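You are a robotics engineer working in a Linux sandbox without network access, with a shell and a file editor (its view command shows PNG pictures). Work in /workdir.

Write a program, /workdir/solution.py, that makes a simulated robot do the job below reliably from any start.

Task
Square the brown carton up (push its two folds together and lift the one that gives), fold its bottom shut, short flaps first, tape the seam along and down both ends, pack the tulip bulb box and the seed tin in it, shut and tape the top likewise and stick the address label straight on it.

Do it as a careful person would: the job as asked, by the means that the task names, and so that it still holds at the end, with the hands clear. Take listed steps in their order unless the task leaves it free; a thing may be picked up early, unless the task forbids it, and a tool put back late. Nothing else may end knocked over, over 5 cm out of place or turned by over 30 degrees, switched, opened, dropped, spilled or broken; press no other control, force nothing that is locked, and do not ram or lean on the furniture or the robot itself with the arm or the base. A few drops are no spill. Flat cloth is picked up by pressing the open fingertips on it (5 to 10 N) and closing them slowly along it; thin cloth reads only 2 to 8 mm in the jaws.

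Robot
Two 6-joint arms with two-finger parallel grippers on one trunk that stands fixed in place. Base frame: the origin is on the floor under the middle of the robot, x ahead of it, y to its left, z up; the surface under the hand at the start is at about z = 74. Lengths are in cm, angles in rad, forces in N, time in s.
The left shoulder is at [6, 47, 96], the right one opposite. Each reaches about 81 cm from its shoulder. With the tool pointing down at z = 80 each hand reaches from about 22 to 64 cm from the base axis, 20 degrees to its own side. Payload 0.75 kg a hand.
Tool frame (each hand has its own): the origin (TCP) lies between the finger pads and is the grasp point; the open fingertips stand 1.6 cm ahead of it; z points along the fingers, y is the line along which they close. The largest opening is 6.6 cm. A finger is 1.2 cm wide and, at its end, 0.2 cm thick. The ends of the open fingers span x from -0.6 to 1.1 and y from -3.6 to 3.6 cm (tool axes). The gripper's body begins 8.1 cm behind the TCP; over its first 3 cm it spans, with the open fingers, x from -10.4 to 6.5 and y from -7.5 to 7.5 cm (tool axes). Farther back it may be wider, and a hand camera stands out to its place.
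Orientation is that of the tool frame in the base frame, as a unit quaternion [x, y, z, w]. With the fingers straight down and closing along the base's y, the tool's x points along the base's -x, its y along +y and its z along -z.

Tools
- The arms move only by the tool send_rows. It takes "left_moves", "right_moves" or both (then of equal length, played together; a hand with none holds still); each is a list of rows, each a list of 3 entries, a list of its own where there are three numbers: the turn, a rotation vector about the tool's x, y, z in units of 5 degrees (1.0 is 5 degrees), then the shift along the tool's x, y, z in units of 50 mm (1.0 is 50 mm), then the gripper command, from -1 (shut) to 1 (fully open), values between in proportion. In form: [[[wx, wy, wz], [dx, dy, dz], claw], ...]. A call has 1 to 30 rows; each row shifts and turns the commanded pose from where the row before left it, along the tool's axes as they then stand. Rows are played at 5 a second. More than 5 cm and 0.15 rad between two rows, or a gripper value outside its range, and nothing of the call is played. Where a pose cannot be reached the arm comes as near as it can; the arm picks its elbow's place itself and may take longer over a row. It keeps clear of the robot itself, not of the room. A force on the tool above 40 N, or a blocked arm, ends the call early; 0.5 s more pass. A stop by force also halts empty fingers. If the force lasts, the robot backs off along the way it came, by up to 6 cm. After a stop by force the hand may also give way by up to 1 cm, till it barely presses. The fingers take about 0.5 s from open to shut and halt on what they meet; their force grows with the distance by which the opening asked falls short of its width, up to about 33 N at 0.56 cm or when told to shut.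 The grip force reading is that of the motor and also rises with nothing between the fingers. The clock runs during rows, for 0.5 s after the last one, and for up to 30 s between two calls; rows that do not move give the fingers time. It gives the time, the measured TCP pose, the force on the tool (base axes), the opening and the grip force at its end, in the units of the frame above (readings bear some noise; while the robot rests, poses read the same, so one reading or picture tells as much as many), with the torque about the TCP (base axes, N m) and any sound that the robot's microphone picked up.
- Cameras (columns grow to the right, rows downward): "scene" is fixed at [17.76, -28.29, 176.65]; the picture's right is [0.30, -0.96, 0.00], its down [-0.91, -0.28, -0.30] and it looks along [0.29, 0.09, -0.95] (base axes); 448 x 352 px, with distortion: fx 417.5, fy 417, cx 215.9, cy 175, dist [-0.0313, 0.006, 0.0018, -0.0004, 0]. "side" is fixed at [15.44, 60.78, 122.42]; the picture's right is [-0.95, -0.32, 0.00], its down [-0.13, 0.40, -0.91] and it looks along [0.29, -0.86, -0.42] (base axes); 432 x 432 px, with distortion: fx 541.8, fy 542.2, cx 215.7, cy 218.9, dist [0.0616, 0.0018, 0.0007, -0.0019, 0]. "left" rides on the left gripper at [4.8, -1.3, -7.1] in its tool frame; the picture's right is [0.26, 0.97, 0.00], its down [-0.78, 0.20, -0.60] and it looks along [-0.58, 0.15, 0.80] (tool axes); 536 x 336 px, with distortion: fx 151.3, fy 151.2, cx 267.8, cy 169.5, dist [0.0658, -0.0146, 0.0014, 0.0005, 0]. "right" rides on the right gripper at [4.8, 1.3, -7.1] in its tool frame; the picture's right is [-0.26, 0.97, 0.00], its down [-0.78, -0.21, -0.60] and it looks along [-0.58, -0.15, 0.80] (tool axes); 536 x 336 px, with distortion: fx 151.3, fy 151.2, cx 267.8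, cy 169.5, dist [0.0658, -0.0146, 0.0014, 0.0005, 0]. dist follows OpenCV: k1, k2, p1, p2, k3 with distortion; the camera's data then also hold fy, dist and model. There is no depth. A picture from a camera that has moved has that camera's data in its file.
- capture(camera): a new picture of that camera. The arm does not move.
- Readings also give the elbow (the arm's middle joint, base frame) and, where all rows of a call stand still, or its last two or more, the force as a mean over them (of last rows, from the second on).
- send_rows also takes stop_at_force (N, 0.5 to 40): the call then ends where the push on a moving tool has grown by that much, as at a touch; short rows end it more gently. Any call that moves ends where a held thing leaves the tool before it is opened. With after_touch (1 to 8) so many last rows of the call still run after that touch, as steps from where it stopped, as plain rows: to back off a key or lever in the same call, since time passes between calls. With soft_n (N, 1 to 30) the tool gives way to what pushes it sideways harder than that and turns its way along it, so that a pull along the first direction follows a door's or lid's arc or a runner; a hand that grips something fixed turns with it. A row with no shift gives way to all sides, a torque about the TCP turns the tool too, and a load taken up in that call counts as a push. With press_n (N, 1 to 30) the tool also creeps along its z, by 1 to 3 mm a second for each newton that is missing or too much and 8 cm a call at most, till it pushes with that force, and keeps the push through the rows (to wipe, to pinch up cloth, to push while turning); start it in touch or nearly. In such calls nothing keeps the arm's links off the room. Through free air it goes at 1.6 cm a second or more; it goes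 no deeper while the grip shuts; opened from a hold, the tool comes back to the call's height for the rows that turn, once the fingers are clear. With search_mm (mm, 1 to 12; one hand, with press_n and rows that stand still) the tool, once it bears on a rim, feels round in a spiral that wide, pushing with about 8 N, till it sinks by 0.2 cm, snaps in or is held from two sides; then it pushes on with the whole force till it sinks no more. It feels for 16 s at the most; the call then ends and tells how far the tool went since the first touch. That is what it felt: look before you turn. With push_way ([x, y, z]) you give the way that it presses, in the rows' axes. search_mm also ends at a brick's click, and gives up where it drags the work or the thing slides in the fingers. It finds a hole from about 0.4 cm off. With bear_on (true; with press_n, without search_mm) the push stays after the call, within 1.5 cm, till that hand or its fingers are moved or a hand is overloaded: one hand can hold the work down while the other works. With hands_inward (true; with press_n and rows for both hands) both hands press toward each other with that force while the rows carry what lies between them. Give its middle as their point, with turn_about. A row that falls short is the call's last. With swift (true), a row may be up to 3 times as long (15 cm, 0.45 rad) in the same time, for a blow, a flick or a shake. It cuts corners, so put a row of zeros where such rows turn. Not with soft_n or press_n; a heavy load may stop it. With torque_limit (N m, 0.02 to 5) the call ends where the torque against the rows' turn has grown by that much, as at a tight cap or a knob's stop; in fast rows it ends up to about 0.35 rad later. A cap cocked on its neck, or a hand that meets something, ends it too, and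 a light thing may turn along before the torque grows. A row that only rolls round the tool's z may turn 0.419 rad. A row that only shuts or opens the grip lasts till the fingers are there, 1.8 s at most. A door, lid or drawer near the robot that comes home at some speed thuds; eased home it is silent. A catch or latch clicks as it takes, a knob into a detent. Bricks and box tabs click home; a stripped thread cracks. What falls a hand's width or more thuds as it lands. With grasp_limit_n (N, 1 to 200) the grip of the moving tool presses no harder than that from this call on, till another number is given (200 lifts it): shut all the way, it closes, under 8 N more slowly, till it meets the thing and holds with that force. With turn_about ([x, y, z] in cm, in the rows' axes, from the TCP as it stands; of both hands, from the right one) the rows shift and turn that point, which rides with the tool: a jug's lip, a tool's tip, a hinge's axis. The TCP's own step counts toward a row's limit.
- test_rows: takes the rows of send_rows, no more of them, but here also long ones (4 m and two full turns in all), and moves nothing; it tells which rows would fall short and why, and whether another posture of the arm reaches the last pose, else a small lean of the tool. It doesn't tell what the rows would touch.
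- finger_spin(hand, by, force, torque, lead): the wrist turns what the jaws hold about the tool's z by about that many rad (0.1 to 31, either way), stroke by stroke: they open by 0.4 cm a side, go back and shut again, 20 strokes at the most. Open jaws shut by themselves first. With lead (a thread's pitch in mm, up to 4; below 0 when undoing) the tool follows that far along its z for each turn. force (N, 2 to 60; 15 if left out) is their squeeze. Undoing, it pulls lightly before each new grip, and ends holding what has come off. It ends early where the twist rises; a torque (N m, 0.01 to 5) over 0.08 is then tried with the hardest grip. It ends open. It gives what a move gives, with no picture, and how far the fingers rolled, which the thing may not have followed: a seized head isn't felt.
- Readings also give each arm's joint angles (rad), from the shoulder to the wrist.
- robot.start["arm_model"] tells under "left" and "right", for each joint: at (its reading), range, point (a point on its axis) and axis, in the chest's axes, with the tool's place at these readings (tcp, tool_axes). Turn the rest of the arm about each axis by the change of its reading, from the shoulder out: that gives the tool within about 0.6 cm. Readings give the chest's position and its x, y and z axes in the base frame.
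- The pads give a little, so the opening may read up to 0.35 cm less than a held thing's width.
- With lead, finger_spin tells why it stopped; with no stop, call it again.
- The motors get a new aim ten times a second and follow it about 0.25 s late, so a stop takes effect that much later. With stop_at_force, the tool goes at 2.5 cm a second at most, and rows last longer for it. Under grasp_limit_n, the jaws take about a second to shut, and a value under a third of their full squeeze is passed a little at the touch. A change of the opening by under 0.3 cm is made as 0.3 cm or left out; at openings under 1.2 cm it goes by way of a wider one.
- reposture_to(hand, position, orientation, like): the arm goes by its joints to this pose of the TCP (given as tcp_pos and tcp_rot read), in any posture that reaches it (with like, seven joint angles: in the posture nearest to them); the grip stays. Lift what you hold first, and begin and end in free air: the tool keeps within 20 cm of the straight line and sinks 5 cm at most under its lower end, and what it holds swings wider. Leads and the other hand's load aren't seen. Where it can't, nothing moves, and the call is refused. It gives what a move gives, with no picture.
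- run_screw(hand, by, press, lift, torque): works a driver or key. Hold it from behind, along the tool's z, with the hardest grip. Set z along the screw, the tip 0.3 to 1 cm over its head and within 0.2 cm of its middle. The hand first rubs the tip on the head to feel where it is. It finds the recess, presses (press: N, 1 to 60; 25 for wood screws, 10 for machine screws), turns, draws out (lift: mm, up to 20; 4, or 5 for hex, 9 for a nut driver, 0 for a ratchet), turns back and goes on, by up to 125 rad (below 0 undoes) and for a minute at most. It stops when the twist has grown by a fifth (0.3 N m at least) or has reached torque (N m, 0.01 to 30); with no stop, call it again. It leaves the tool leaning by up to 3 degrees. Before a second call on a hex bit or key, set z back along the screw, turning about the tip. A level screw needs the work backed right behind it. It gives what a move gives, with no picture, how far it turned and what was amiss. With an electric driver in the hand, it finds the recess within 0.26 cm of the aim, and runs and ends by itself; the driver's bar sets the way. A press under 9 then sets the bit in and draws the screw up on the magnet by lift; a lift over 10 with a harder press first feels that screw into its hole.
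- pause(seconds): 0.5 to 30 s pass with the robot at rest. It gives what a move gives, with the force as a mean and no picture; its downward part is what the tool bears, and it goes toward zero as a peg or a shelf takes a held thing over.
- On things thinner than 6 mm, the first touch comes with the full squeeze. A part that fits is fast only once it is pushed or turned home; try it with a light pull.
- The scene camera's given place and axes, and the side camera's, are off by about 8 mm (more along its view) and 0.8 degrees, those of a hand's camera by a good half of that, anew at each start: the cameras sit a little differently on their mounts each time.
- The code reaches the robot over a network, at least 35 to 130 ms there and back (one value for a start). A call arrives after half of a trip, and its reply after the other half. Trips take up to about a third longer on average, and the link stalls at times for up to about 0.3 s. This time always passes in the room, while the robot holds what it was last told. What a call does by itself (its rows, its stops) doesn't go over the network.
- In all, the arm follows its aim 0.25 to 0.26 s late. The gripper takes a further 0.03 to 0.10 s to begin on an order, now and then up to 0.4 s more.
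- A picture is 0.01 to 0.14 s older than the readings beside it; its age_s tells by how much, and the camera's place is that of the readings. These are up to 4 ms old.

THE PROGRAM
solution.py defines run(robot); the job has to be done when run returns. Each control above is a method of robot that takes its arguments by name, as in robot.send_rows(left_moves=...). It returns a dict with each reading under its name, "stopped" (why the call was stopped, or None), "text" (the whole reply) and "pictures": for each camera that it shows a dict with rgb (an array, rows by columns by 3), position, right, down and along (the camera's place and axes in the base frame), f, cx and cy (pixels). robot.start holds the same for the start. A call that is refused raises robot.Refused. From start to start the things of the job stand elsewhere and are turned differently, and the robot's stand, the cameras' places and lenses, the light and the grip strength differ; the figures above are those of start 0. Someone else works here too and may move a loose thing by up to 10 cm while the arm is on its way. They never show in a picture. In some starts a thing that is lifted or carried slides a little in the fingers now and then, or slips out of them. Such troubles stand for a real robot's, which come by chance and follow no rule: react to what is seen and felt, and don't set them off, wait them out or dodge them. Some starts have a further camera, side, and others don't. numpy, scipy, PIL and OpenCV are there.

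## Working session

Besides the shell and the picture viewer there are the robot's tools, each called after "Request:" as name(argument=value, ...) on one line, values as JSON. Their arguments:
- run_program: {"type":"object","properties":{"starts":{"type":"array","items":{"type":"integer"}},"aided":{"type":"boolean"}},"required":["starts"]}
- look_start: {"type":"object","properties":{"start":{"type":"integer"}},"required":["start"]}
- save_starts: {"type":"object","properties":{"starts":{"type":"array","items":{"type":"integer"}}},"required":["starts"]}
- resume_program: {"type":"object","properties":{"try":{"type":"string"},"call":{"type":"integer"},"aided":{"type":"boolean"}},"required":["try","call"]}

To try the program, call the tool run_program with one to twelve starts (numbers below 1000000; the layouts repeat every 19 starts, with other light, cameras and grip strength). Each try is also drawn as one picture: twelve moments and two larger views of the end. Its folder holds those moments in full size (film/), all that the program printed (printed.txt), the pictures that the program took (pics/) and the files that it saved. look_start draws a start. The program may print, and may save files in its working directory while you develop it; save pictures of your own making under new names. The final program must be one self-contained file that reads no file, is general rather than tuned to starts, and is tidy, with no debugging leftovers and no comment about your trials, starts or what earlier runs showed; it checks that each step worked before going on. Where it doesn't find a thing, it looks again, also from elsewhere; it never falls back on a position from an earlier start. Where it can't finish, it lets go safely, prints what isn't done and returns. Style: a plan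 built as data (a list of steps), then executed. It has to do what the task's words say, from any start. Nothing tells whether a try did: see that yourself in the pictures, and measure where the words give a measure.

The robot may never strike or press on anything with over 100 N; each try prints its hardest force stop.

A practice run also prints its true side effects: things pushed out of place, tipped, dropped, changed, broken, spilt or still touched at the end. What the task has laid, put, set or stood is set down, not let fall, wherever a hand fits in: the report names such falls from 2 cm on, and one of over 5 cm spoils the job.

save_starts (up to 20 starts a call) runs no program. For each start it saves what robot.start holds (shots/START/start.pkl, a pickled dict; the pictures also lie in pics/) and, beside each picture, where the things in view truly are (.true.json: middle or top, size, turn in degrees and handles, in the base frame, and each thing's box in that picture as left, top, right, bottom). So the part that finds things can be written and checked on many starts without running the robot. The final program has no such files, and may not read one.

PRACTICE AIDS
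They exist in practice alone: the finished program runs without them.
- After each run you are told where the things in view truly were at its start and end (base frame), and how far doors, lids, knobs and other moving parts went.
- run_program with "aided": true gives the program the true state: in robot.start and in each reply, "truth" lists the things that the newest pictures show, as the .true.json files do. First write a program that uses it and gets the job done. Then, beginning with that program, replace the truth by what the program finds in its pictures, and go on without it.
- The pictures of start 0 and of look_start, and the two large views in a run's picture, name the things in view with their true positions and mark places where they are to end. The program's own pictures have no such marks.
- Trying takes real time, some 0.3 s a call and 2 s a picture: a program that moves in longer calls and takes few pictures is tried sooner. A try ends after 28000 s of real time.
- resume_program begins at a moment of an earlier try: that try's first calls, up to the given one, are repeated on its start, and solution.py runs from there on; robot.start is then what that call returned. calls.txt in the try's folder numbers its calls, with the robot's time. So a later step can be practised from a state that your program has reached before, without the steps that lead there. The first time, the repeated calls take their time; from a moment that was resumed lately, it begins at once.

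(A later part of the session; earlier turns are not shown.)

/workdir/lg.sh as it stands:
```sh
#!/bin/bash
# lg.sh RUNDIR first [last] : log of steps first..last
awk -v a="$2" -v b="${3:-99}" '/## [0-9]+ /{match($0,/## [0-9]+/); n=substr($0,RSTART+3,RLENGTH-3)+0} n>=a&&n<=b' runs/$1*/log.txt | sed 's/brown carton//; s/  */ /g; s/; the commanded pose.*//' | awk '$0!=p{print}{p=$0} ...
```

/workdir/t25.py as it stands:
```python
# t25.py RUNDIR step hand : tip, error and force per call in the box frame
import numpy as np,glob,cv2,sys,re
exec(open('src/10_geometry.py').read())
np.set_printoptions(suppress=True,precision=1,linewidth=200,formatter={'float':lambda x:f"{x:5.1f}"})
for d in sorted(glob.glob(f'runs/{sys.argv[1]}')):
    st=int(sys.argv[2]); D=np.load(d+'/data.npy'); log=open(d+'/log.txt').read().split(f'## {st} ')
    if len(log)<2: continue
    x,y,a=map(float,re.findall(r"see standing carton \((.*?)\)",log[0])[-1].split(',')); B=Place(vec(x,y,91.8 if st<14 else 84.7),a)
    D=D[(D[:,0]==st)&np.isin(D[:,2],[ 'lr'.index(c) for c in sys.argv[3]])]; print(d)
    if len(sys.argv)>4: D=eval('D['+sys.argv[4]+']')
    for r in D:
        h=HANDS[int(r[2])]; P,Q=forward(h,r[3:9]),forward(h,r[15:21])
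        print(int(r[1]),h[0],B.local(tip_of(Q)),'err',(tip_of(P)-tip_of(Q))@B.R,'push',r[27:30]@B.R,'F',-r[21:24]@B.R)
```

```bash
cd /workdir && cat src/65_tape.py; W=130 ./lg.sh 107_start36 10 14
```

```text
# ---------------------------------------------------------------- taping

def lifting_way(job, dip):
    """The way onto the gun's handle, up, round to where the gun points outward, and to the carton's right end."""
    gun, home, hanging = job.gun, job.places["gun"], held_pose(*HELD)
    facing, outward = gun.yaw + 90 - 90 * job.gun_side, azimuth(home.p - SHOULDER["right"])

    def way(lean, up, off, long_way):
        by = wrap(outward + off - facing)
        by -= long_way * np.copysign(360, by)
        lifting = [Pose(gun.at(1 + s, 0, 1 + z), aim(facing, pitch)) for s, z, pitch in ((0, 20, 90 - lean), (0, 0, 90 - lean), (2, 14, 85 - lean))]
        turning = [Pose(gun.moved(6).toward(home.moved(7), share).at(z=up), aim(facing + share * by, 70 - abs(lean) / 2))
                   for share in np.linspace(0, 1, 7)]
        return [*lifting, *turning, Pose(home.at(10, 0, 33), aim(outward + off, 15)),
                *[with_gun(hanging, job.box, *stage) for stage in ((22, 4, -15, -6), (18, 3, -10, -6))]]

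    def clear(way):
        noses = [pose.p + far * (job.gun_side * cos(dip) * np.cross(pose.R[:, 1], Z) - sin(dip) * Z)
                 for pose, far in product(way[4:-3], (14, NOSE))]
        return min(job.clearance(hand_points(way[:3]), gun) + 1, job.clearance(vec(*noses), gun) - 3)

    return best_way(job.rig.right, (way(*how) for how in product((0, 25, -25), (31, 26), (45, 60, 30), (0, 1))), clear=clear)


def take_gun(job):
    """Pinch the handle from above, lift it so that the gun swings down in the pinch, and show it to the cameras."""
    rig, path = job.rig, lifting_way(job, 52)
    rig.right.grip = 1
    rig.fly(right=path)
    rig.move(right=shifted(path[1], 3 * Z))
    rig.settle("right")
    rig.move(right=path[1], step=1)
    rig.jaws(rows=5, limit=200, right=-1)
    expect(1.8 < rig.right.width < 2.8, "the fingers missed the tape gun's handle")
    rig.move(right=path[2:-3], step=2.5, push={"right": GUN_WEIGHT * Z})
    rig.right.push = 0 * Z
    job.hold_gun(held_pose(*HELD))
    dip = deg(np.arccos(min(PAD_GRIP * rig.right.squeeze / (GUN_WEIGHT * GUN_CENTRE[0]), 0.75)))
    pitch = dip - HELD[0]
    for _ in range(3):
        rig.move(right=[Pose(path[-3].p, aim(azimuth(path[-3].R[:, 2]), pitch)), *path[-2:]], step=2.5, hold=2)
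        job.find_gun_in_hand()
        pitch -= 0.5 * (HELD[0] - job.slant)
        if job.slant > HELD[0] - 3:
            break
        rig.move(right=path[-2], step=2.5)


def gun_over(box, s, z, lean, t=0):
    """The gun's pose with the roller's middle at a point over the seam; it leans back by lean."""
    R = box.R @ turn(Y, -lean) @ np.column_stack([-Z, -X, Y])
    return Pose(box.at(s, t, z) - R @ ROLLER, R)


def with_gun(held, box, *stage):
    gun = gun_over(box, *stage)
    R = gun.R @ held.R.T
    return Pose(gun.p - R @ held.p, R)


class Strip:
    """Lays one strip: up the left end, along the seam, down the right end. Each 2 cm that stick are heard to rip."""

    WALL, TOP = LONG + CARD / 2 + ROLLER_RADIUS, CARD / 2 + ROLLER_RADIUS
    APPROACH = (20, 6, -20, -6), (8, 6, -15, -8), (-12, 5, -8, -8), (-15.5, 3, -5, -6)

    def __init__(self, job):
        self.job, self.rig, self.box = job, job.rig, job.box
        self.stage, self.width = (-15, -5, 0), job.rig.right.width
        self.line = self.side = 0.0  # where the seam has been felt to be, and how far the arm has to aim off it

    def hand(self, *stage):
        return with_gun(self.job.held, self.box, *stage)

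    @property
    def roller(self):
        pose = self.rig.right.pose
        return self.box.local(pose.p + pose.R @ self.rig.right.lever)

    @property
    def lag(self):
        """How far the roller has given way, told by how far the handle has forced the jaws apart."""
        return np.interp(self.rig.right.width - self.width, (0.01, 0.04, 0.8), (0.6, 1.7, 7.5))

    def roll(self, s, z, lean, along=0, down=0, step=0.7, **options):
        """Move the roller, keeping it over the seam and pushing with these forces; give the number of rips."""
        stages = np.linspace(self.stage, (s, z, lean), int(abs(lean - self.stage[2]) / 6) + 2)[1:]
        self.stage, self.rig.heard = stages[-1], ""
        self.rig.move(right=[self.hand(*stage, self.line + self.side) for stage in stages], step=step,
                      push={"right": self.box.way(along, 0, -down)}, **options)
        self.side = np.clip(self.side + 0.5 * (self.line - self.roller[1]), -1.2, 1.2)
        self.job.trace("roller")
        return self.rig.heard.count("rip")

    def stick(self, stage, onward, off, along=0, down=0):
        """Roll on to a stage; where nothing rips, roll a little onward, then lift off and feel for the seam to either side."""
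        if self.roll(*stage, along, down):
            return
        stage, middle = vec(*stage) + (*onward, 0), self.line
        for by in (-1.9, 1.9, -3.6, 3.6, None):
            if self.roll(*stage, 1.3 * along, 1.3 * down, hold=1):
                return
            expect(by and "snap" not in self.rig.heard, "the tape does not stick")
            for self.line in (self.line, middle + by):
                self.roll(*stage + (*off, 0))

    def start(self):
        arm = self.rig.right
        self.rig.move(step=2.5, right=[self.hand(*stage) for stage in (*self.APPROACH, (-15.5, -2, 0, -2), self.stage)])
        for self.line in (0, -1.8, 1.8):
            self.roll(-14, -5, -2, step=1.5)
            self.rig.settle("right", within=0.2)
            self.roll(-self.WALL - 0.5, -5, -2)
            bite, rips, free = 2.2, 0, arm.moment  # the gun gives way in the pinch
            for z in (-5, -4.5, -3.7, -2.6, -1.2):
                rips += self.roll(bite - self.WALL, z, 1, 5, hold=int(not rips))
                force = abs((arm.moment - free) @ arm.pose.R[:, 2]) / arm.lever[0]
                bite += np.clip(0.5 * (5 - force), 0, 0.8) * (not rips)
            rips += self.roll(0.8 - self.WALL, -0.3, -2, 2)
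            if rips:
                break
            self.roll(-14, -1, -2)
        expect(rips > 1, "the tape did not stick to the left end")
        for s in (0.6 - self.WALL, -9):
            self.roll(s, self.TOP + 0.6, -4)

    def run_along(self):
        """The left hand makes way only once the tape has taken on both flaps."""
        force = 9
        self.roll(-9.4, self.TOP - 0.2, -4, 0, force, hold=1)
        expect(self.roller[2] > self.TOP - 1.2, "the roller is not on the carton")
        for s in np.linspace(-7.1, 6.7, 6):
            self.stick((s, self.TOP - 0.2, -6), (0.6, 0), (0, 1.2), 1, force)
            expect(self.lag < 3, "the roller has stuck")
            force = np.clip(force + 0.5 * (6 - self.rig.right.force[2]), 5, 16)
            if self.job.holding == across_seam:
                hold_carton(self.job, beside_seam, grip=-1)
        self.roll(9.4, self.TOP - 0.2, -6, 1, force)
        self.roll(10, self.TOP + 0.3, -8)
        self.roll(self.WALL + 1.5, self.TOP + 1, -70, step=2.5)

    def finish(self):
        z = self.lag - 1.3
        self.roll(self.WALL + 1.7, z, -90, step=2)
        self.stick((self.WALL, z, -90), (-0.4, -0.5), (1.8, 0), -6)
        for z in np.arange(self.stage[1] - 0.6, -6, -0.6):
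            ripped = self.roll(self.stage[0], z, -90, -7)
            if self.roller[2] - self.lag < (-3.1 if ripped else -5):
                break
        for lean in (-50, -40, -32, -24, -16):
            self.roll(self.WALL, -4.3, lean, -4, step=2)
            if "snap" in self.rig.heard:
                break
        self.rig.move(right=self.hand(self.WALL + 6, -3, lean), step=1.5, push={"right": 0 * Z})
        expect("snap" in self.rig.heard, "the blade did not cut the tape")

    def withdraw(self):
        """Take the gun off the carton from wherever it is."""
        stages = [stage for stage in self.APPROACH[::-1] if stage[0] > min(self.roller[0], 20) - 7]
        self.rig.move(right=[self.hand(*stage) for stage in stages], step=2, push={"right": 0 * Z})


def return_gun(job):
    """Stand the gun on its nose and lower the handle till it lies as it lay."""
    rig, gun = job.rig, job.places["gun"]
    reach = (NOSE - job.held.R[:, 0] @ (PINCH * Z - job.held.p)) * X

    def hand(dip, pitch, az, up=0):
        pinch = gun.at(NOSE) + (up + 0.8 * sin(dip)) * Z - aim(gun.yaw + az, dip - 90) @ reach
        R = aim(gun.yaw + az, pitch)
        return Pose(pinch - PINCH * R[:, 2], R)

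    def way(pitch, az):
        return [*[hand(66, 66 - job.slant, az, up) for up in (8, 2)],
                *[hand(dip, np.interp(dip, (0, 66), (pitch, 66 - job.slant)), np.interp(dip, (0, 30), (0.3 * az, az)))
                  for dip in range(66, -1, -11)]]

    Strip(job).withdraw()
    path = best_way(rig.right, (way(pitch, az) for az in (0, 15, 30) for pitch in (70, 52, 90)), onward=True)
    rig.move(right=path[:2], step=2.5)
    rig.settle("right", within=0.3)
    job.trace("gun")
    rig.right.bear()
    rig.move(right=path[2:], step=1.5)
    job.trace("gun")
    rig.jaws(rows=4, right=0.6)
    job.held = None
    rig.move(right=shifted(rig.right.target, 14 * Z))
    rig.park("right")
## 10 fold the bottom's near long flap
 l tip [39.8 -5.6 91.6] err [-0.55 -0.05 0.2 ] [-0.2 0.9 0.1] F [ 1. -4. 7.] w 6.61
 r tip [ 37.2 -11.7 92.1] err [0.28 0.11 0.06] [ 0.1 0. -0.7] F [ 1. 2. 17.] w 6.52
 backB=90 frontB=90 leftB=90 leftW=88 rightB=90 c=[ 37. -11.9 86.6] yaw=-59 ez=0.00 a=[ 0. 0. -1.]
 see standing carton (37.1,-11.4,-59) [ 1. 90. 90. 90. 90. 0. 0.] m=0.69 #355 | backB=90 frontB=90 leftB=90 leftW=89 rightB=90 c=[
== 11 call 355 t 580
## 11 take the tape gun
 see standing carton (37.1,-11.4,-59) [ 1. 90. 90. 90. 90. 0. 0.] m=0.69 #355 | backB=90 frontB=90 leftB=90 leftW=89 rightB=90 c=[
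 see tape gun (29.9,-56.6,13) [1] m=0.79 #355
 see held [36.7 0.6 0.3 0.2 0.1 0.2] m=0.56 #365 true 38.2 [-0.2 0.1 0.1] roller err [-0. 0.7 1.1]
== 12 call 365 t 599
## 12 tape the bottom
 [-14. 0. -5.] [-13.5 -0.1 -5.1] [-7. 6. -1.] 2.16 true [-12.6 -0.6 -4.2] lean -0 Mz 7
 [-12.6 0. -5. ] [-12.7 -0.1 -5.1] [-6. 7. -1.] 2.16 true [-11.9 -0.5 -4.2] lean -1 Mz 8
RIP [-9.9 0.1 -5. ] [-10.1 -0. -5. ] [-12. 8. -2.] 2.3 true [-11.8 0.1 -4.5] lean -5 Mz -84
 [-9.9 0.1 -4.5] [-10. 0. -4.5] [-6. 1. -7.] 2.27 true [-11.8 0.2 -3.9] lean -5 Mz -70
RIP [-9.9 0. -3.7] [-10.1 0.3 -3.5] [-5. -1. -8.] 2.27 true [-11.6 0.4 -2.9] lean -4 Mz -66
RIP [-9.9 -0.1 -2.6] [-10.1 0.2 -2.1] [-3. -1. -8.] 2.27 true [-11.7 0.3 -1.5] lean -5 Mz -67
RIP [-9.9 -0.2 -1.2] [-9.9 0.2 -0.3] [-0. -6. -6.] 2.27 true [-11.4 0.4 0.3] lean -5 Mz -59
 [-11.3 -0.3 -0.3] [-10.5 0.1 0.2] [ 1. -2. -5.] 2.21 true [-10.9 0.4 0.9] lean -4 Mz 0
 [-11.5 -0.3 2. ] [-11.5 -0.4 2.3] [ 1. -1. -7.] 2.16 true [-11. -0. 2.9] lean -4 Mz 7
 [-9. -0.1 2. ] [-8.9 -0.1 2. ] [-5. 7. -0.] 2.16 true [-8.6 0.1 2.7] lean -5 Mz 9
 [-9.4 -0.1 1.2] [-9.5 -0.7 0.7] [ 0. -0. -5.] 2.16 true [-8.9 -0.4 1.3] lean -4 Mz 6
RIP [-7.1 0.3 1.2] [-6.4 0. 0.8] [-4. 5. 3.] 2.16 true [-5.8 0.4 1.4] lean -5 Mz 2
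 [-4.3 0.2 1.2] [-4.1 0. 0.8] [-4. 5. 5.] 2.16 true [-3.3 3. 1.5] lean -5 Mz 3
 [-3.7 0.2 1.2] [-3.4 -0. 0.9] [-2. 3. 3.] 2.16 true [-2.7 2.9 1.5] lean -5 Mz 8
 [-3.7 0.2 2.4] [-3.7 0.1 3.1] [ 2. -4. -9.] 2.16 true [-2.8 3. 3.8] lean -6 Mz 11
 [-3.7 -1.7 2.4] [-3.9 -1.8 2.6] [-4. 6. -1.] 2.16 true [-2.9 1.1 3.3] lean -5 Mz 6
RIP [-3.7 -1.8 1.2] [-3.2 -2.3 0.8] [-3. 4. 4.] 2.16 true [-2.3 0.9 1.5] lean -4 Mz 5
RIP [-1.6 -1.6 1.2] [-1.2 -2. 0.8] [-3. 5. 4.] 2.16 true [-0.4 0.9 1.5] lean -4 Mz 4
 [ 1.2 -1.5 1.2] [ 1.5 -1.9 0.8] [-2. 4. 4.] 2.16 true [2.3 1.2 1.5] lean -5 Mz 6
 [ 1.8 -1.6 1.2] [ 2.1 -1.9 0.8] [-2. 3. 6.] 2.16 true [2.9 0.9 1.5] lean -4 Mz 4
RIP [ 1.8 -1.6 2.4] [ 2. -1.6 2.9] [ 2. -3. -8.] 2.16 true [2.8 1.2 3.6] lean -5 Mz 11
 [ 1.8 -3.6 2.4] [ 1.8 -3.7 2.6] [-2. 6. -0.] 2.16 true [ 2.9 -0.8 3.3] lean -5 Mz 7
 [ 1.8 -3.7 1.2] [ 2.5 -4.2 0.9] [-2. 3. 5.] 2.16 true [ 3.3 -1. 1.5] lean -4 Mz 7
 [ 1.8 -3.5 2.4] [ 1.9 -3.6 3.2] [ 1. -4. -8.] 2.16 true [ 2.7 -0.8 3.8] lean -5 Mz 8
 [1.8 0.2 2.4] [1.8 0. 2.6] [ 1. -5. -8.] 2.16 true [2.6 3.1 3.3] lean -5 Mz 12
 [1.8 0.2 1.2] [ 2.4 -0.1 0.8] [-1. 2. 12.] 2.16 true [3.1 2.8 1.5] lean -4 Mz -2
 [1.8 0.2 2.4] [1.8 0.1 2.5] [ 1. -4. -8.] 2.16 true [2.7 3. 3.2] lean -5 Mz 6
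 [ 1.8 -5.3 2.4] [ 1.9 -5.4 2.7] [-2. 6. 1.] 2.16 true [ 2.8 -2.6 3.3] lean -5 Mz 10
 [ 1.8 -5.4 1.2] [ 2.7 -5.7 0.9] [-1. 2. 5.] 2.16 true [ 3.5 -3.1 1.5] lean -4 Mz 10
 [ 1.8 -5.3 2.4] [ 2.1 -5.3 3.2] [ 2. -3. -7.] 2.16 true [ 3. -2.4 3.9] lean -5 Mz 12
 [1.8 1.8 2.4] [1.8 1.6 2.6] [ 2. -5. -8.] 2.16 true [2.5 4.5 3.4] lean -5 Mz 7
 [1.8 1.9 1.2] [2.4 1.8 0.9] [-2. 1. 10.] 2.16 true [3. 4.5 1.5] lean -4 Mz 5
Trouble with 'tape the bottom': the tape does not stick
SNAP gun [43.2, -53.2, 101.7] 13.0 59 [78.9, 108.4]
 r tip [ 44.6 -53.2 101.2] err [-0.08 0.13 -0.21] [0.1 0.3 0. ] F [ 1. 1. -2.] w 2.16
 gun [29.1, -57.0, 76.7] 14.0 2 [73.6, 80.4]
 r tip [ 30.1 -56.6 76. ] err [ 0.48 -0.21 0.32] [-0.2 -0.7 0.1] F [-7. 2. 13.] w 2.18
## 10 fold the bottom's near long flap
 l tip [42.5 -9.3 92.1] err [-0.04 -0.15 0.26] [-0. -0.1 0.2] F [ 1. -2. 12.] w 0.0
 r tip [ 37.2 -11.4 92.2] err [ 0.38 -0.26 0.07] [ 0.2 -0.3 -0.7] F [ 3. -0. 20.] w 6.58
 backB=90 backT=4 frontB=90 leftB=90 leftW=89 rightB=90 c=[ 37.4 -11.6 86.6] yaw=-59 ez=0.00 a=[ 0. 0. -1.]
 see standing carton (37.2,-11.3,-59) [ 1.1 90. 90. 90. 90. 0. 0. ] m=0.68 #479 | backB=90 frontB=90 leftB=90 leftW=89 rightB=90 c
## 11 take the tape gun
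 see standing carton (37.2,-11.3,-59) [ 1.1 90. 90. 90. 90. 0. 0. ] m=0.68 #479 | backB=90 frontB=90 leftB=90 leftW=89 rightB=90 c
 see tape gun (29.8,-57.0,16) [1] m=0.77 #479
 see held [36.4 0.5 0.3 0. -0.1 0.1] m=0.57 #491 true 37.8 [-0.3 0.1 -0. ] roller err [0. 0.5 1. ]
## 12 tape the bottom
 [-14. 0. -5.] [-13.7 -0.7 -5.7] [-6. 7. -2.] 2.16 true [-12.8 -1.1 -4.7] lean -0 Mz 5
 [-12.6 0.3 -5. ] [-12.7 0.3 -4.9] [-5. 7. -1.] 2.16 true [-11.9 -0.3 -4.1] lean -1 Mz 5
RIP [-9.9 0.2 -5. ] [-10. 0.1 -4.9] [-11. 8. -2.] 2.27 true [-11.6 0.2 -4.4] lean -4 Mz -78
RIP [-9.9 0.1 -4.5] [-10. 0.1 -4.2] [-6. 1. -8.] 2.27 true [-11.6 0.3 -3.7] lean -4 Mz -68
 [-9.9 0.1 -3.7] [-10. 0.2 -3.4] [-6. 1. -7.] 2.27 true [-11.7 0.3 -2.9] lean -5 Mz -71
RIP [-9.9 -0. -2.6] [-10. 0.1 -1.7] [-3. -2. -8.] 2.27 true [-11.5 0.4 -1.2] lean -5 Mz -65
RIP [-9.9 -0.1 -1.2] [-9.7 0.1 -0.1] [ 1. -5. -6.] 2.27 true [-11.3 0.3 0.4] lean -5 Mz -54
 [-11.3 -0.1 -0.3] [-10.6 0.1 0.6] [ 2. -4. -7.] 2.18 true [-10.5 0.4 1.3] lean -3 Mz -2
 [-11.5 -0.2 2. ] [-11.5 -0.4 2.8] [ 2. -4. -8.] 2.16 true [-11.2 -0.1 3.5] lean -5 Mz 7
 [-9. -0. 2.] [-9.1 -0.3 2. ] [-5. 7. 1.] 2.16 true [-8.8 -0. 2.7] lean -5 Mz 9
 [-9.4 0.1 1.2] [-9.6 -0.5 0.7] [-2. 3. -1.] 2.16 true [-9.2 -0.1 1.4] lean -5 Mz 11
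 [-7.1 0.4 1.2] [-6.3 0.1 0.7] [-4. 6. 3.] 2.16 true [-5.9 0.5 1.4] lean -5 Mz 7
RIP [-6.5 0.3 1.2] [-6. 0.1 0.7] [-4. 6. 4.] 2.16 true [-5.5 0.2 1.4] lean -5 Mz 6
 [-4.3 0.3 1.2] [-3.7 0. 0.8] [-3. 6. 3.] 2.16 true [-2.9 3.9 1.6] lean -4 Mz 2
 [-3.7 0.3 1.2] [-3.3 -0.1 0.8] [-4. 5. 5.] 2.16 true [-2.6 3.9 1.5] lean -4 Mz 6
 [-3.7 0.4 2.4] [-3.7 0.1 3.1] [ 1. -2. -6.] 2.16 true [-3.1 4.1 3.9] lean -6 Mz 9
 [-3.7 -1.6 2.4] [-3.7 -1.6 2.7] [-4. 7. -0.] 2.16 true [-3. 2.3 3.4] lean -5 Mz 5
 [-3.7 -1.8 1.2] [-2.9 -2.2 0.8] [-3. 6. 2.] 2.16 true [-2.2 1.8 1.5] lean -4 Mz 5
 [-3.7 -1.6 2.4] [-3.6 -1.7 3.3] [ 1. -3. -8.] 2.16 true [-2.7 2.4 4. ] lean -5 Mz 8
 [-3.7 2.1 2.4] [-3.8 1.8 3. ] [ 2. -6. -9.] 2.16 true [-3.1 5.4 3.6] lean -6 Mz 6
 [-3.7 2.1 1.2] [-3. 2. 0.9] [-1. 2. 5.] 2.16 true [-2.2 5.2 1.5] lean -4 Mz 3
 [-3.7 2.1 2.4] [-3.4 2.1 2.9] [ 3. -5. -8.] 2.16 true [-2.4 5. 3.6] lean -4 Mz 10
 [-3.7 -3.5 2.4] [-3.8 -3.6 2.7] [-3. 5. -1.] 2.16 true [-2.8 -0.5 3.4] lean -5 Mz 9
RIP [-3.7 -3.5 1.2] [-3. -4. 0.9] [-3. 4. 4.] 2.16 true [-2.3 -0.9 1.5] lean -4 Mz 7
 [-1.6 -3.3 1.2] [-1.1 -3.7 0.9] [-3. 5. 2.] 2.16 true [-0. -0.7 1.5] lean -4 Mz 9
RIP [-1. -3.2 1.2] [-0.3 -3.7 1. ] [-2. 3. 4.] 2.16 true [ 0.6 -0.6 1.5] lean -4 Mz 6
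RIP [ 1.2 -3.2 1.2] [ 1.9 -3.6 0.9] [-3. 5. 3.] 2.16 true [ 2.7 -0.6 1.5] lean -4 Mz 8
RIP [ 3.9 -3.2 1.2] [ 4.6 -3.7 0.9] [-2. 5. 4.] 2.16 true [ 5.5 -0.7 1.5] lean -4 Mz 4
RIP [ 6.7 -3.1 1.2] [ 7.4 -3.7 0.9] [-2. 3. 1.] 2.16 true [ 8.1 -0.5 1.5] lean -4 Mz 8
RIP [ 9.4 -3.1 1.2] [10.7 -3.8 0.6] [ 1. 3. -1.] 2.16 true [11.6 -0.8 1.1] lean -3 Mz 18
 [10. -3. 1.7] [10.1 -3.2 2.3] [-0. 2. -7.] 2.16 true [10.8 -0.4 2.8] lean -7 Mz 8
 [13.6 -3.2 2.4] [13.8 -3.5 2.4] [-5. -3. -5.] 2.16 true [14.6 -0.5 1.8] lean -67 Mz 22
 [13.8 -3.2 -0.7] [13.9 -3.5 -0.7] [-5. -2. -2.] 2.16 true [14.4 -0.5 -1.4] lean -88 Mz 18
 [12.1 -3.3 -0.7] [10.9 -3.8 -1. ] [ 6. 5. -8.] 2.16 true [11.2 -1. -1.8] lean -89 Mz 19
 [11.7 -3.1 -1.2] [ 9.9 -3.9 -1.4] [ 4. 4. -6.] 2.16 true [10.2 -1. -2.1] lean -89 Mz 25
 [13.5 -3. -1.2] [13.6 -3.3 -1.4] [-4. -3. -2.] 2.16 true [14. -0.5 -2.3] lean -88 Mz 22
 [13.5 -5.1 -1.2] [13.4 -5.4 -1.3] [ 5. 5. -8.] 2.16 true [13.9 -2.4 -2.1] lean -89 Mz 17
 [11.7 -5.1 -1.2] [ 9.9 -5.8 -1.5] [ 3. 2. -8.] 2.16 true [10.3 -2.9 -2.5] lean -88 Mz 28
 [13.5 -5. -1.2] [13.6 -5.3 -1.3] [-4. -2. -2.] 2.16 true [14. -2.5 -2. ] lean -88 Mz 25
 [13.5 -1.3 -1.2] [13.5 -1.5 -1.5] [-6. -3. -2.] 2.16 true [14. 1.5 -2.4] lean -87 Mz 23
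 [11.7 -1.4 -1.2] [ 9.5 -2.1 -1.5] [ 5. 4. -8.] 2.16 true [ 9.8 0.9 -2.3] lean -89 Mz 21
 [13.5 -1.1 -1.2] [13.5 -1.4 -1.3] [-4. -4. -2.] 2.16 true [14. 1.6 -2.2] lean -88 Mz 24
 [13.5 -6.8 -1.2] [13.6 -7.2 -1.3] [ 5. 5. -9.] 2.16 true [14. -4.2 -2.2] lean -88 Mz 24
 [11.7 -6.8 -1.2] [10.1 -7.6 -1.4] [ 5. 3. -8.] 2.16 true [10.4 -4.6 -2.2] lean -89 Mz 22
 [13.5 -6.6 -1.2] [13.7 -6.8 -1.3] [-5. -3. -3.] 2.16 true [14.2 -3.8 -1.9] lean -88 Mz 23
 [13.5 0.5 -1.2] [13.6 0.3 -1.4] [-5. -4. -3.] 2.16 true [14.1 3.3 -2.5] lean -87 Mz 22
 [11.7 0.3 -1.2] [ 9.4 -0.4 -1.5] [ 6. 5. -8.] 2.16 true [ 9.7 2.6 -2.3] lean -89 Mz 21
Trouble with 'tape the bottom': the tape does not stick
SNAP gun [43.6, -53.3, 101.1] 12.0 62 [77.9, 107.8]
 r tip [ 44.6 -53.2 101.1] err [-0.02 -0.06 -0.16] [ 0.2 0.3 -0.3] F [-1. 0. -2.] w 2.16
 gun [29.8, -57.2, 76.6] 14.0 3 [73.5, 80.7]
 r tip [ 30.3 -56.6 76. ] err [ 0.56 -0.52 0.36] [-0.4 -0.8 -0.1] F [-7. 1. 10.] w 2.18
## 10 fold the bottom's near long flap
 l tip [42.6 -9.2 92.2] err [ 0.55 1.24 -2.73] [2.8 1.5 0.6] F [ 2. -2. -1.] w 0.0
 r tip [ 37.3 -11.3 92.2] err [ 0.4 -0.38 -0.09] [-0.2 0.9 -1.9] F [ 0. -2. 19.] w 6.58
 backB=90 frontB=90 leftB=90 leftW=89 rightB=90 c=[30.4 -7. 86.6] yaw=-66 ez=0.00 a=[ 0. 0. -1.]
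 see standing carton (30.5,-6.6,-67) [ 0.6 90. 90. 90. 90. 0. 0. ] m=0.52 #638 | backB=90 frontB=90 leftB=90 leftW=89 rightB=90 c=
## 11 take the tape gun
 see standing carton (30.5,-6.6,-67) [ 0.6 90. 90. 90. 90. 0. 0. ] m=0.52 #638 | backB=90 frontB=90 leftB=90 leftW=89 rightB=90 c=
 see tape gun (30.4,-56.8,14) [1] m=0.79 #638
 see held [38. 0.8 0.4 0.5 -0.6 0.3] m=0.54 #650 true 40.0 [0.1 0. 0.5] roller err [-0.2 0.6 1.1]
## 12 tape the bottom
 [ 652 ['stopped in row 3 (right hand): the force on the tool passed its limit at 40 N (the readings are from after the stop)
Trouble with 'tape the bottom': stopped in row 3 (right hand): the force on the tool passed its limit at 40 N (the readings are fr
 [ 654 ['stopped in row 4 (right hand): the force on the tool passed its limit at 40 N (the readings are from after the stop)
Trouble with letting go: stopped in row 4 (right hand): the force on the tool passed its limit at 40 N (the readings are from afte
 [ 656 ['stopped in row 6 (right hand): the arm was blocked
Trouble with letting go: stopped in row 6 (right hand): the arm was blocked
 gun [44.1, -52.9, 101.0] 13.0 68 [77.0, 107.6]
 r tip [ 44.5 -53.2 101.4] err [ 0.03 0.21 -0.16] [ 1. -0.1 -0.2] F [ 1. 0. -1.] w 2.16
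 gun [30.7, -56.5, 76.7] 14.0 2 [73.5, 80.6]
 r tip [ 29.9 -56.6 76. ] err [1.14 0.14 0.01] [ 0.1 -1.6 0.6] F [-7. 2. 11.] w 2.18
GAVE UP at 12
```

```bash
cd /workdir && for s in 20 36 37 38 39 40 42 48 49; do echo -n "$s: "; sed 's/  */ /g; s/\[ /[/g' runs/107_start$s/log.txt | grep -E '^(RIP | )*\[-(7\.1|4\.3) ' | sed 's/.*true \[\(.*\)\] lean.*/(\1)/' | tr '\n' ' '; echo; done; grep -n "def tool" -A4 src/10_geometry.py; grep -n "def aim" -A6 src/10_geometry.py
```

```text
20: (-6.7 0.1 1.4) (-4.7 2.6 1.5) 
36: (-5.8 0.4 1.4) (-3.3 3. 1.5) (-5.9 0.5 1.4) (-2.9 3.9 1.6) 
37: (-7.3 -0.4 1.4) (-4.7 0.6 1.4) (-7. -1.1 1.4) (-4.6 -0.3 1.3) 
38: (-7.4 0.5 1.4) (-4.6 0.6 1.4) (-6.7 0. 1.3) (-5.5 2.3 1.5) 
39: (-6.7 0.4 1.4) (-4.4 3. 1.5) (-7. 0.3 1.3) (-5.7 2.4 1.5) 
40: (-7.2 -0.2 1.4) (-7.1 2.9 1.6) (-7.7 0. 1.3) (-5.7 2.5 1.4) 
42: (-6.9 0.2 1.4) (-9.8 3. 1.5) (-6.8 0.5 1.4) (-10. 3.3 1.5) 
48: (-7.1 0.2 1.4) (-4.4 0.9 1.4) 
49: (-7. 0. 1.4) (-5.1 2.1 1.5) (-7.6 -0.1 1.3) (-5.4 1.5 1.4) 
146:    def tool(self, s, t, z, az, pitch, roll=0):
147-        """The TCP pose with the fingertips at a point of this frame, aimed in this frame."""
148-        return tip(self.at(s, t, z), aim(self.yaw + az, pitch, roll))
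149-
150-
86:def aim(az, pitch, roll=0.0):
87-    """Tool pointing along az, pitch below level; at roll 0 the jaws close level, bulky side up."""
88-    return turn(Z, az) @ turn(Y, 90 + pitch) @ turn(Z, roll)
89-
90-
91-def frame(z, x):
92-    z = unit(z)
```

```bash
cd /workdir && python3 t25.py 107_start36 12 l | head -24; for s in 20 37 38 42 49; do python3 t25.py 107_start$s 12 l | grep -e "-20.0" | head -1; done; grep -n "^def hold_carton" -B12 src/60_close.py | head -3; sed -n '/^ *5[0-4][0-9] /p' runs/107_start36/calls.txt | grep -v capture | cut -c1-60 | head -0
```

```text
runs/107_start36
392 l [  7.0  -0.6   1.4] err [ -0.1  -0.1   0.6] push [  0.0   0.0   0.0] F [ -3.0  -1.6  -8.0]
393 l [  1.1   6.4   3.7] err [ -0.2  -0.2  -0.7] push [  0.0   0.0   0.0] F [ -9.4  -1.5   4.1]
394 l [  1.1   6.4   3.7] err [ -0.0  -0.0  -0.2] push [  0.0   0.0   0.0] F [ -1.7  -0.1   9.1]
395 l [  1.2   6.4   1.5] err [  0.1   0.1   1.1] push [  0.0   0.0   0.0] F [ -1.1   0.2  -1.4]
396 l [  1.2   6.4   1.5] err [ -0.0   0.2   0.2] push [  0.0   0.0 -20.0] F [  2.8   1.5 -17.5]
455 l [  1.2   6.4   1.5] err [  0.1  -3.5   0.3] push [  0.0  -6.6 -13.0] F [ -2.4   0.1 -11.9]
456 l [  1.2   6.4   1.5] err [ -0.0  -3.0   0.3] push [  0.0  -4.9 -13.0] F [  2.7   0.7 -11.4]
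457 l [  1.2   6.4   1.5] err [  0.0  -1.5   0.3] push [  0.0  -2.4 -13.0] F [  0.2  -0.2 -13.2]
458 l [  1.2   6.4   1.5] err [  0.1  -0.1   0.3] push [  0.0  -0.0 -13.0] F [ -2.1  -1.0 -12.3]
461 l [  1.2   6.4   1.5] err [  0.1  -0.1   0.3] push [  0.0   0.0   0.0] F [ -7.8  -2.8  -2.8]
462 l [ -5.8   0.9   3.2] err [  0.0  -0.1   1.0] push [  0.0   0.0   0.0] F [ -6.1  -0.8   1.8]
463 l [ -5.8   0.9   3.2] err [ -0.0   0.1   0.4] push [  0.0   0.0   0.0] F [ -0.5  -0.8  -1.3]
464 l [ -5.8   0.9   3.2] err [  0.1  -0.1   0.3] push [  0.0   0.0   0.0] F [  4.5   1.1  -1.3]
465 l [ -5.8   0.9   3.2] err [ -0.0   0.1  -0.2] push [  0.0   0.0   0.0] F [ -0.5  -0.1  -1.2]
466 l [ -5.8   1.0   1.0] err [  0.1  -0.1   0.4] push [  0.0   0.0   0.0] F [  0.9   0.1  -5.0]
467 l [ -5.8   1.0   1.0] err [  0.1  -0.2   0.3] push [  0.0   0.0 -15.0] F [ -0.5  -0.1 -19.0]
472 l [ -5.8   1.0   1.0] err [  0.1  -0.2   0.3] push [  0.0   0.0   0.0] F [  0.7   0.5  -6.9]
473 l [  6.7  -0.3   3.5] err [  0.0  -0.2  -0.3] push [  0.0   0.0   0.0] F [  8.9   1.6   0.5]
474 l [  6.7  -0.3   3.5] err [  0.0  -0.0  -0.0] push [  0.0   0.0   0.0] F [  0.5   0.2   2.6]
475 l [  6.8  -0.3   1.3] err [  0.1   0.1   0.6] push [  0.0   0.0   0.0] F [  2.6  -0.3  -4.9]
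476 l [  6.8  -0.3   1.3] err [  0.1   0.1   0.3] push [  0.0   0.0 -20.0] F [ -3.7  -0.9 -22.7]
520 l [  6.8  -0.3   1.3] err [  0.1   0.1   0.5] push [  0.0   0.0   0.0] F [  4.7   0.4  -7.7]
521 l [  1.1   6.6   3.7] err [  0.0  -0.5  -1.0] push [  0.0   0.0   0.0] F [-14.3  -2.2   3.4]
517 l [  0.7   6.4   1.6] err [ -0.1  -0.5   0.4] push [  0.0   0.0 -20.0] F [  2.3   0.1 -17.4]
362 l [  0.3   4.7  -0.5] err [  0.0  -0.1   0.5] push [  0.0   0.0 -20.0] F [ -5.2  -1.8 -21.0]
324 l [  1.3   5.5   0.4] err [  0.1   0.1   0.5] push [  0.0   0.0 -20.0] F [ -2.5  -0.4 -23.8]
302 l [  0.5   7.4   1.9] err [  0.2  -0.9   0.5] push [  0.0   0.0 -20.0] F [ -5.3  -0.9 -21.2]
357 l [  0.5   4.9   0.0] err [  0.2  -0.7   0.4] push [  0.0   0.0 -20.0] F [ -6.7  -3.7 -25.4]
138-    rig.press(right=-14 * Z)
139-
140-
```

```bash
cd /workdir && for s in 20 32 36 37 38 39 40 42 45 48 49 50; do echo -n "$s: "; W=300 ./lg.sh 107_start$s 6 7 | grep -o "W=[0-9]*\|carton ([^)]*) \[ *[-0-9.]*\|stopped in row [0-9]*\|pinch.*" | sed 's/carton ([^)]*)//; s/stopped in row /S/' | tr '\n' ' '; echo; done; W=150 ./lg.sh 107_start50 5 6 | grep -v "^ [lr] tip" | cut -c1-150 | tail -12
```

```text
20:  [18.3 S6 W=17 W=51 W=99 S10 W=135  [86.5  [86.5 pinch [18 0]  [ 3.2 
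32:  [21.3 S8 W=21 W=52 W=100 S10 W=135  [88.8  [88.8 pinch [ 23 -30]  [ 1.4  [-1.1 
36:  [23.6 S8 W=23 W=50 W=99 S11 W=135  [88.2  [88.2 pinch [13 0]  [ 1. 
37:  [24.7 S6 W=23 W=51 W=100 S11 W=135  [88.9  [88.9 pinch [18 0]  [ 0.9 
38:  [19.5 S7 W=19 W=49 W=99 S11 W=135  [88.3  [88.3 pinch [13 0]  [ 1.1 
39:  [18.4 S7 W=17 W=49 W=98 S11 W=135  [89.  [89. pinch [13 0]  [ 0.7 
40:  [23.1 S8 W=22 W=49 W=99 S10 W=134  [87.6  [87.6 pinch [18 0]  [ 3.3 
42:  [24.1 S6 W=24 W=52 W=101 S11 W=135  [101.8  [101.8 pinch [13 0]  [ 1.4 
45:  [21.1 S7 W=21 W=49 W=100 S11 W=135  [89.  [89. pinch [18 0]  [ 1.6 
48:  [22.1 S6 W=21 W=50 W=99 S11 W=135  [98.3  [98.3 pinch [13 0]  [ 1.4 
49:  [27.2 S8 W=24 W=48 W=100 S9 W=134  [84.  [84. pinch [18 0]  [ 2. 
50:  [19. S7 W=18 W=49 W=98 S11 W=135  [88.3  [88.3 pinch [18 0]  [6.7 
 see lying carton (32.7,-10.3,-92) [19.] m=0.93 #295 | c=[ 31.7 -28.2 77.1] yaw=-93 ez=0.00 a=[ 1. -0.06 0. ]
== 6 call 295 t 461
## 6 square the carton up
 see lying carton (32.7,-10.3,-92) [19.] m=0.93 #295 | c=[ 31.7 -28.2 77.1] yaw=-93 ez=0.00 a=[ 1. -0.06 0. ]
 [ 305 ["stopped in row 7 (left hand): the force on the tool changed by as much as was asked
 leftW=18 c=[ 31.7 -28.2 76.8] yaw=-93 ez=0.00 a=[ 1. -0.06 0. ]
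 leftW=49 c=[ 31.9 -25.2 80.7] yaw=-93 ez=0.04 a=[ 1. -0.06 0. ]
 leftW=98 c=[ 32.2 -19.4 81.8] yaw=-93 ez=0.00 a=[ 1. -0.05 0. ]
 [ 316 ["stopped in row 11 (right hand): the force on the tool changed by as much as was asked
 leftW=135 c=[ 32.3 -15.5 79.7] yaw=-93 ez=0.00 a=[ 1. -0.05 0. ]
 see lying carton (32.3,-9.0,-92) [88.3] m=0.98 #327 | c=[ 31.8 -20.4 81.9] yaw=-93 ez=0.00 a=[ 1. -0.05 0. ]
== 7 call 327 t 514
```

```bash
cd /workdir && cp -r src /tmp/src_110 && cat ed.py && cat mock_extra.py | head -70 && cat ma.sh && sed -n 108,150p src/10_geometry.py
```

```text
def sub(f,a,b,n=1):
    import glob
    f=glob.glob(f'/workdir/src/{f}*')[0] if f[0].isdigit() else f
    s=open(f).read(); assert a in s,(f,a); open(f,'w').write(s.replace(a,b) if n==0 else s.replace(a,b,n))
def func(f,name,new):
    """replace a top-level def (or method, if name starts with spaces)"""
    import glob,re
    f=glob.glob(f'/workdir/src/{f}*')[0]; s=open(f).read(); ind=name[:len(name)-len(name.lstrip())]
    m=re.search(r'^'+ind+r'def '+name.strip()+r'\(.*\n(?:(?:'+ind+r'[ \t].*)?\n)*',s,re.M); assert m,name
    old=m.group(0); tail=old[len(old.rstrip('\n')):]
    open(f,'w').write(s[:m.start()]+(new.strip('\n')+tail if new else '')+s[m.end():])
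def _ba(j,place,*h):
    if h==(3,4): return 30
    return sum(it.length*it.width for it,p in j.items.items() if p.p[2]!=TABLE)
J.bright_area=_ba
J.find=lambda j,name,*a:(j.box.moved(t=3.4),0)
#!/bin/bash
export OMP_NUM_THREADS=1 OPENBLAS_NUM_THREADS=1
python3 mock2.py 0 1 2 3 4 5 6 7 8 9 > /tmp/m1.txt 2>&1 &
python3 mock2.py 10 11 12 13 14 15 16 17 18 > /tmp/m2.txt 2>&1; wait; cat /tmp/m1.txt /tmp/m2.txt | sed "s/'//g; s/leaflet \[.*\]))\]//; s/calls //; s/rows //"


def between(a, b, s):
    return Pose(a.p + s * (b.p - a.p), a.R @ rot(s * rotvec(a.R.T @ b.R)))


def gap(a, b):
    """Distance (cm) and angle (rad) between two poses."""
    return norm(b.p - a.p), norm(rotvec(a.R.T @ b.R))


class Place:
    """A level frame: s runs along its yaw, t to the left of that, z up."""

    def __init__(self, p, yaw):
        self.p, self.yaw, self.R = vec(*p), yaw, turn(Z, yaw)

    def way(self, s=0, t=0, z=0):
        return self.R @ vec(s, t, z)

    def at(self, s=0, t=0, z=0):
        return self.p + self.way(s, t, z)

    def moved(self, s=0, t=0, z=0, yaw=0):
        return Place(self.at(s, t, z), self.yaw + yaw)

    def toward(self, other, share):
        return Place(self.p + share * (other.p - self.p), self.yaw + share * wrap(other.yaw - self.yaw))

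    def local(self, points):
        return (points - self.p) @ self.R

    def world(self, points):
        return points @ self.R.T + self.p

    def pose(self, pose):
        return Pose(self.world(pose.p), self.R @ pose.R)

    def tool(self, s, t, z, az, pitch, roll=0):
        """The TCP pose with the fingertips at a point of this frame, aimed in this frame."""
        return tip(self.at(s, t, z), aim(self.yaw + az, pitch, roll))
```

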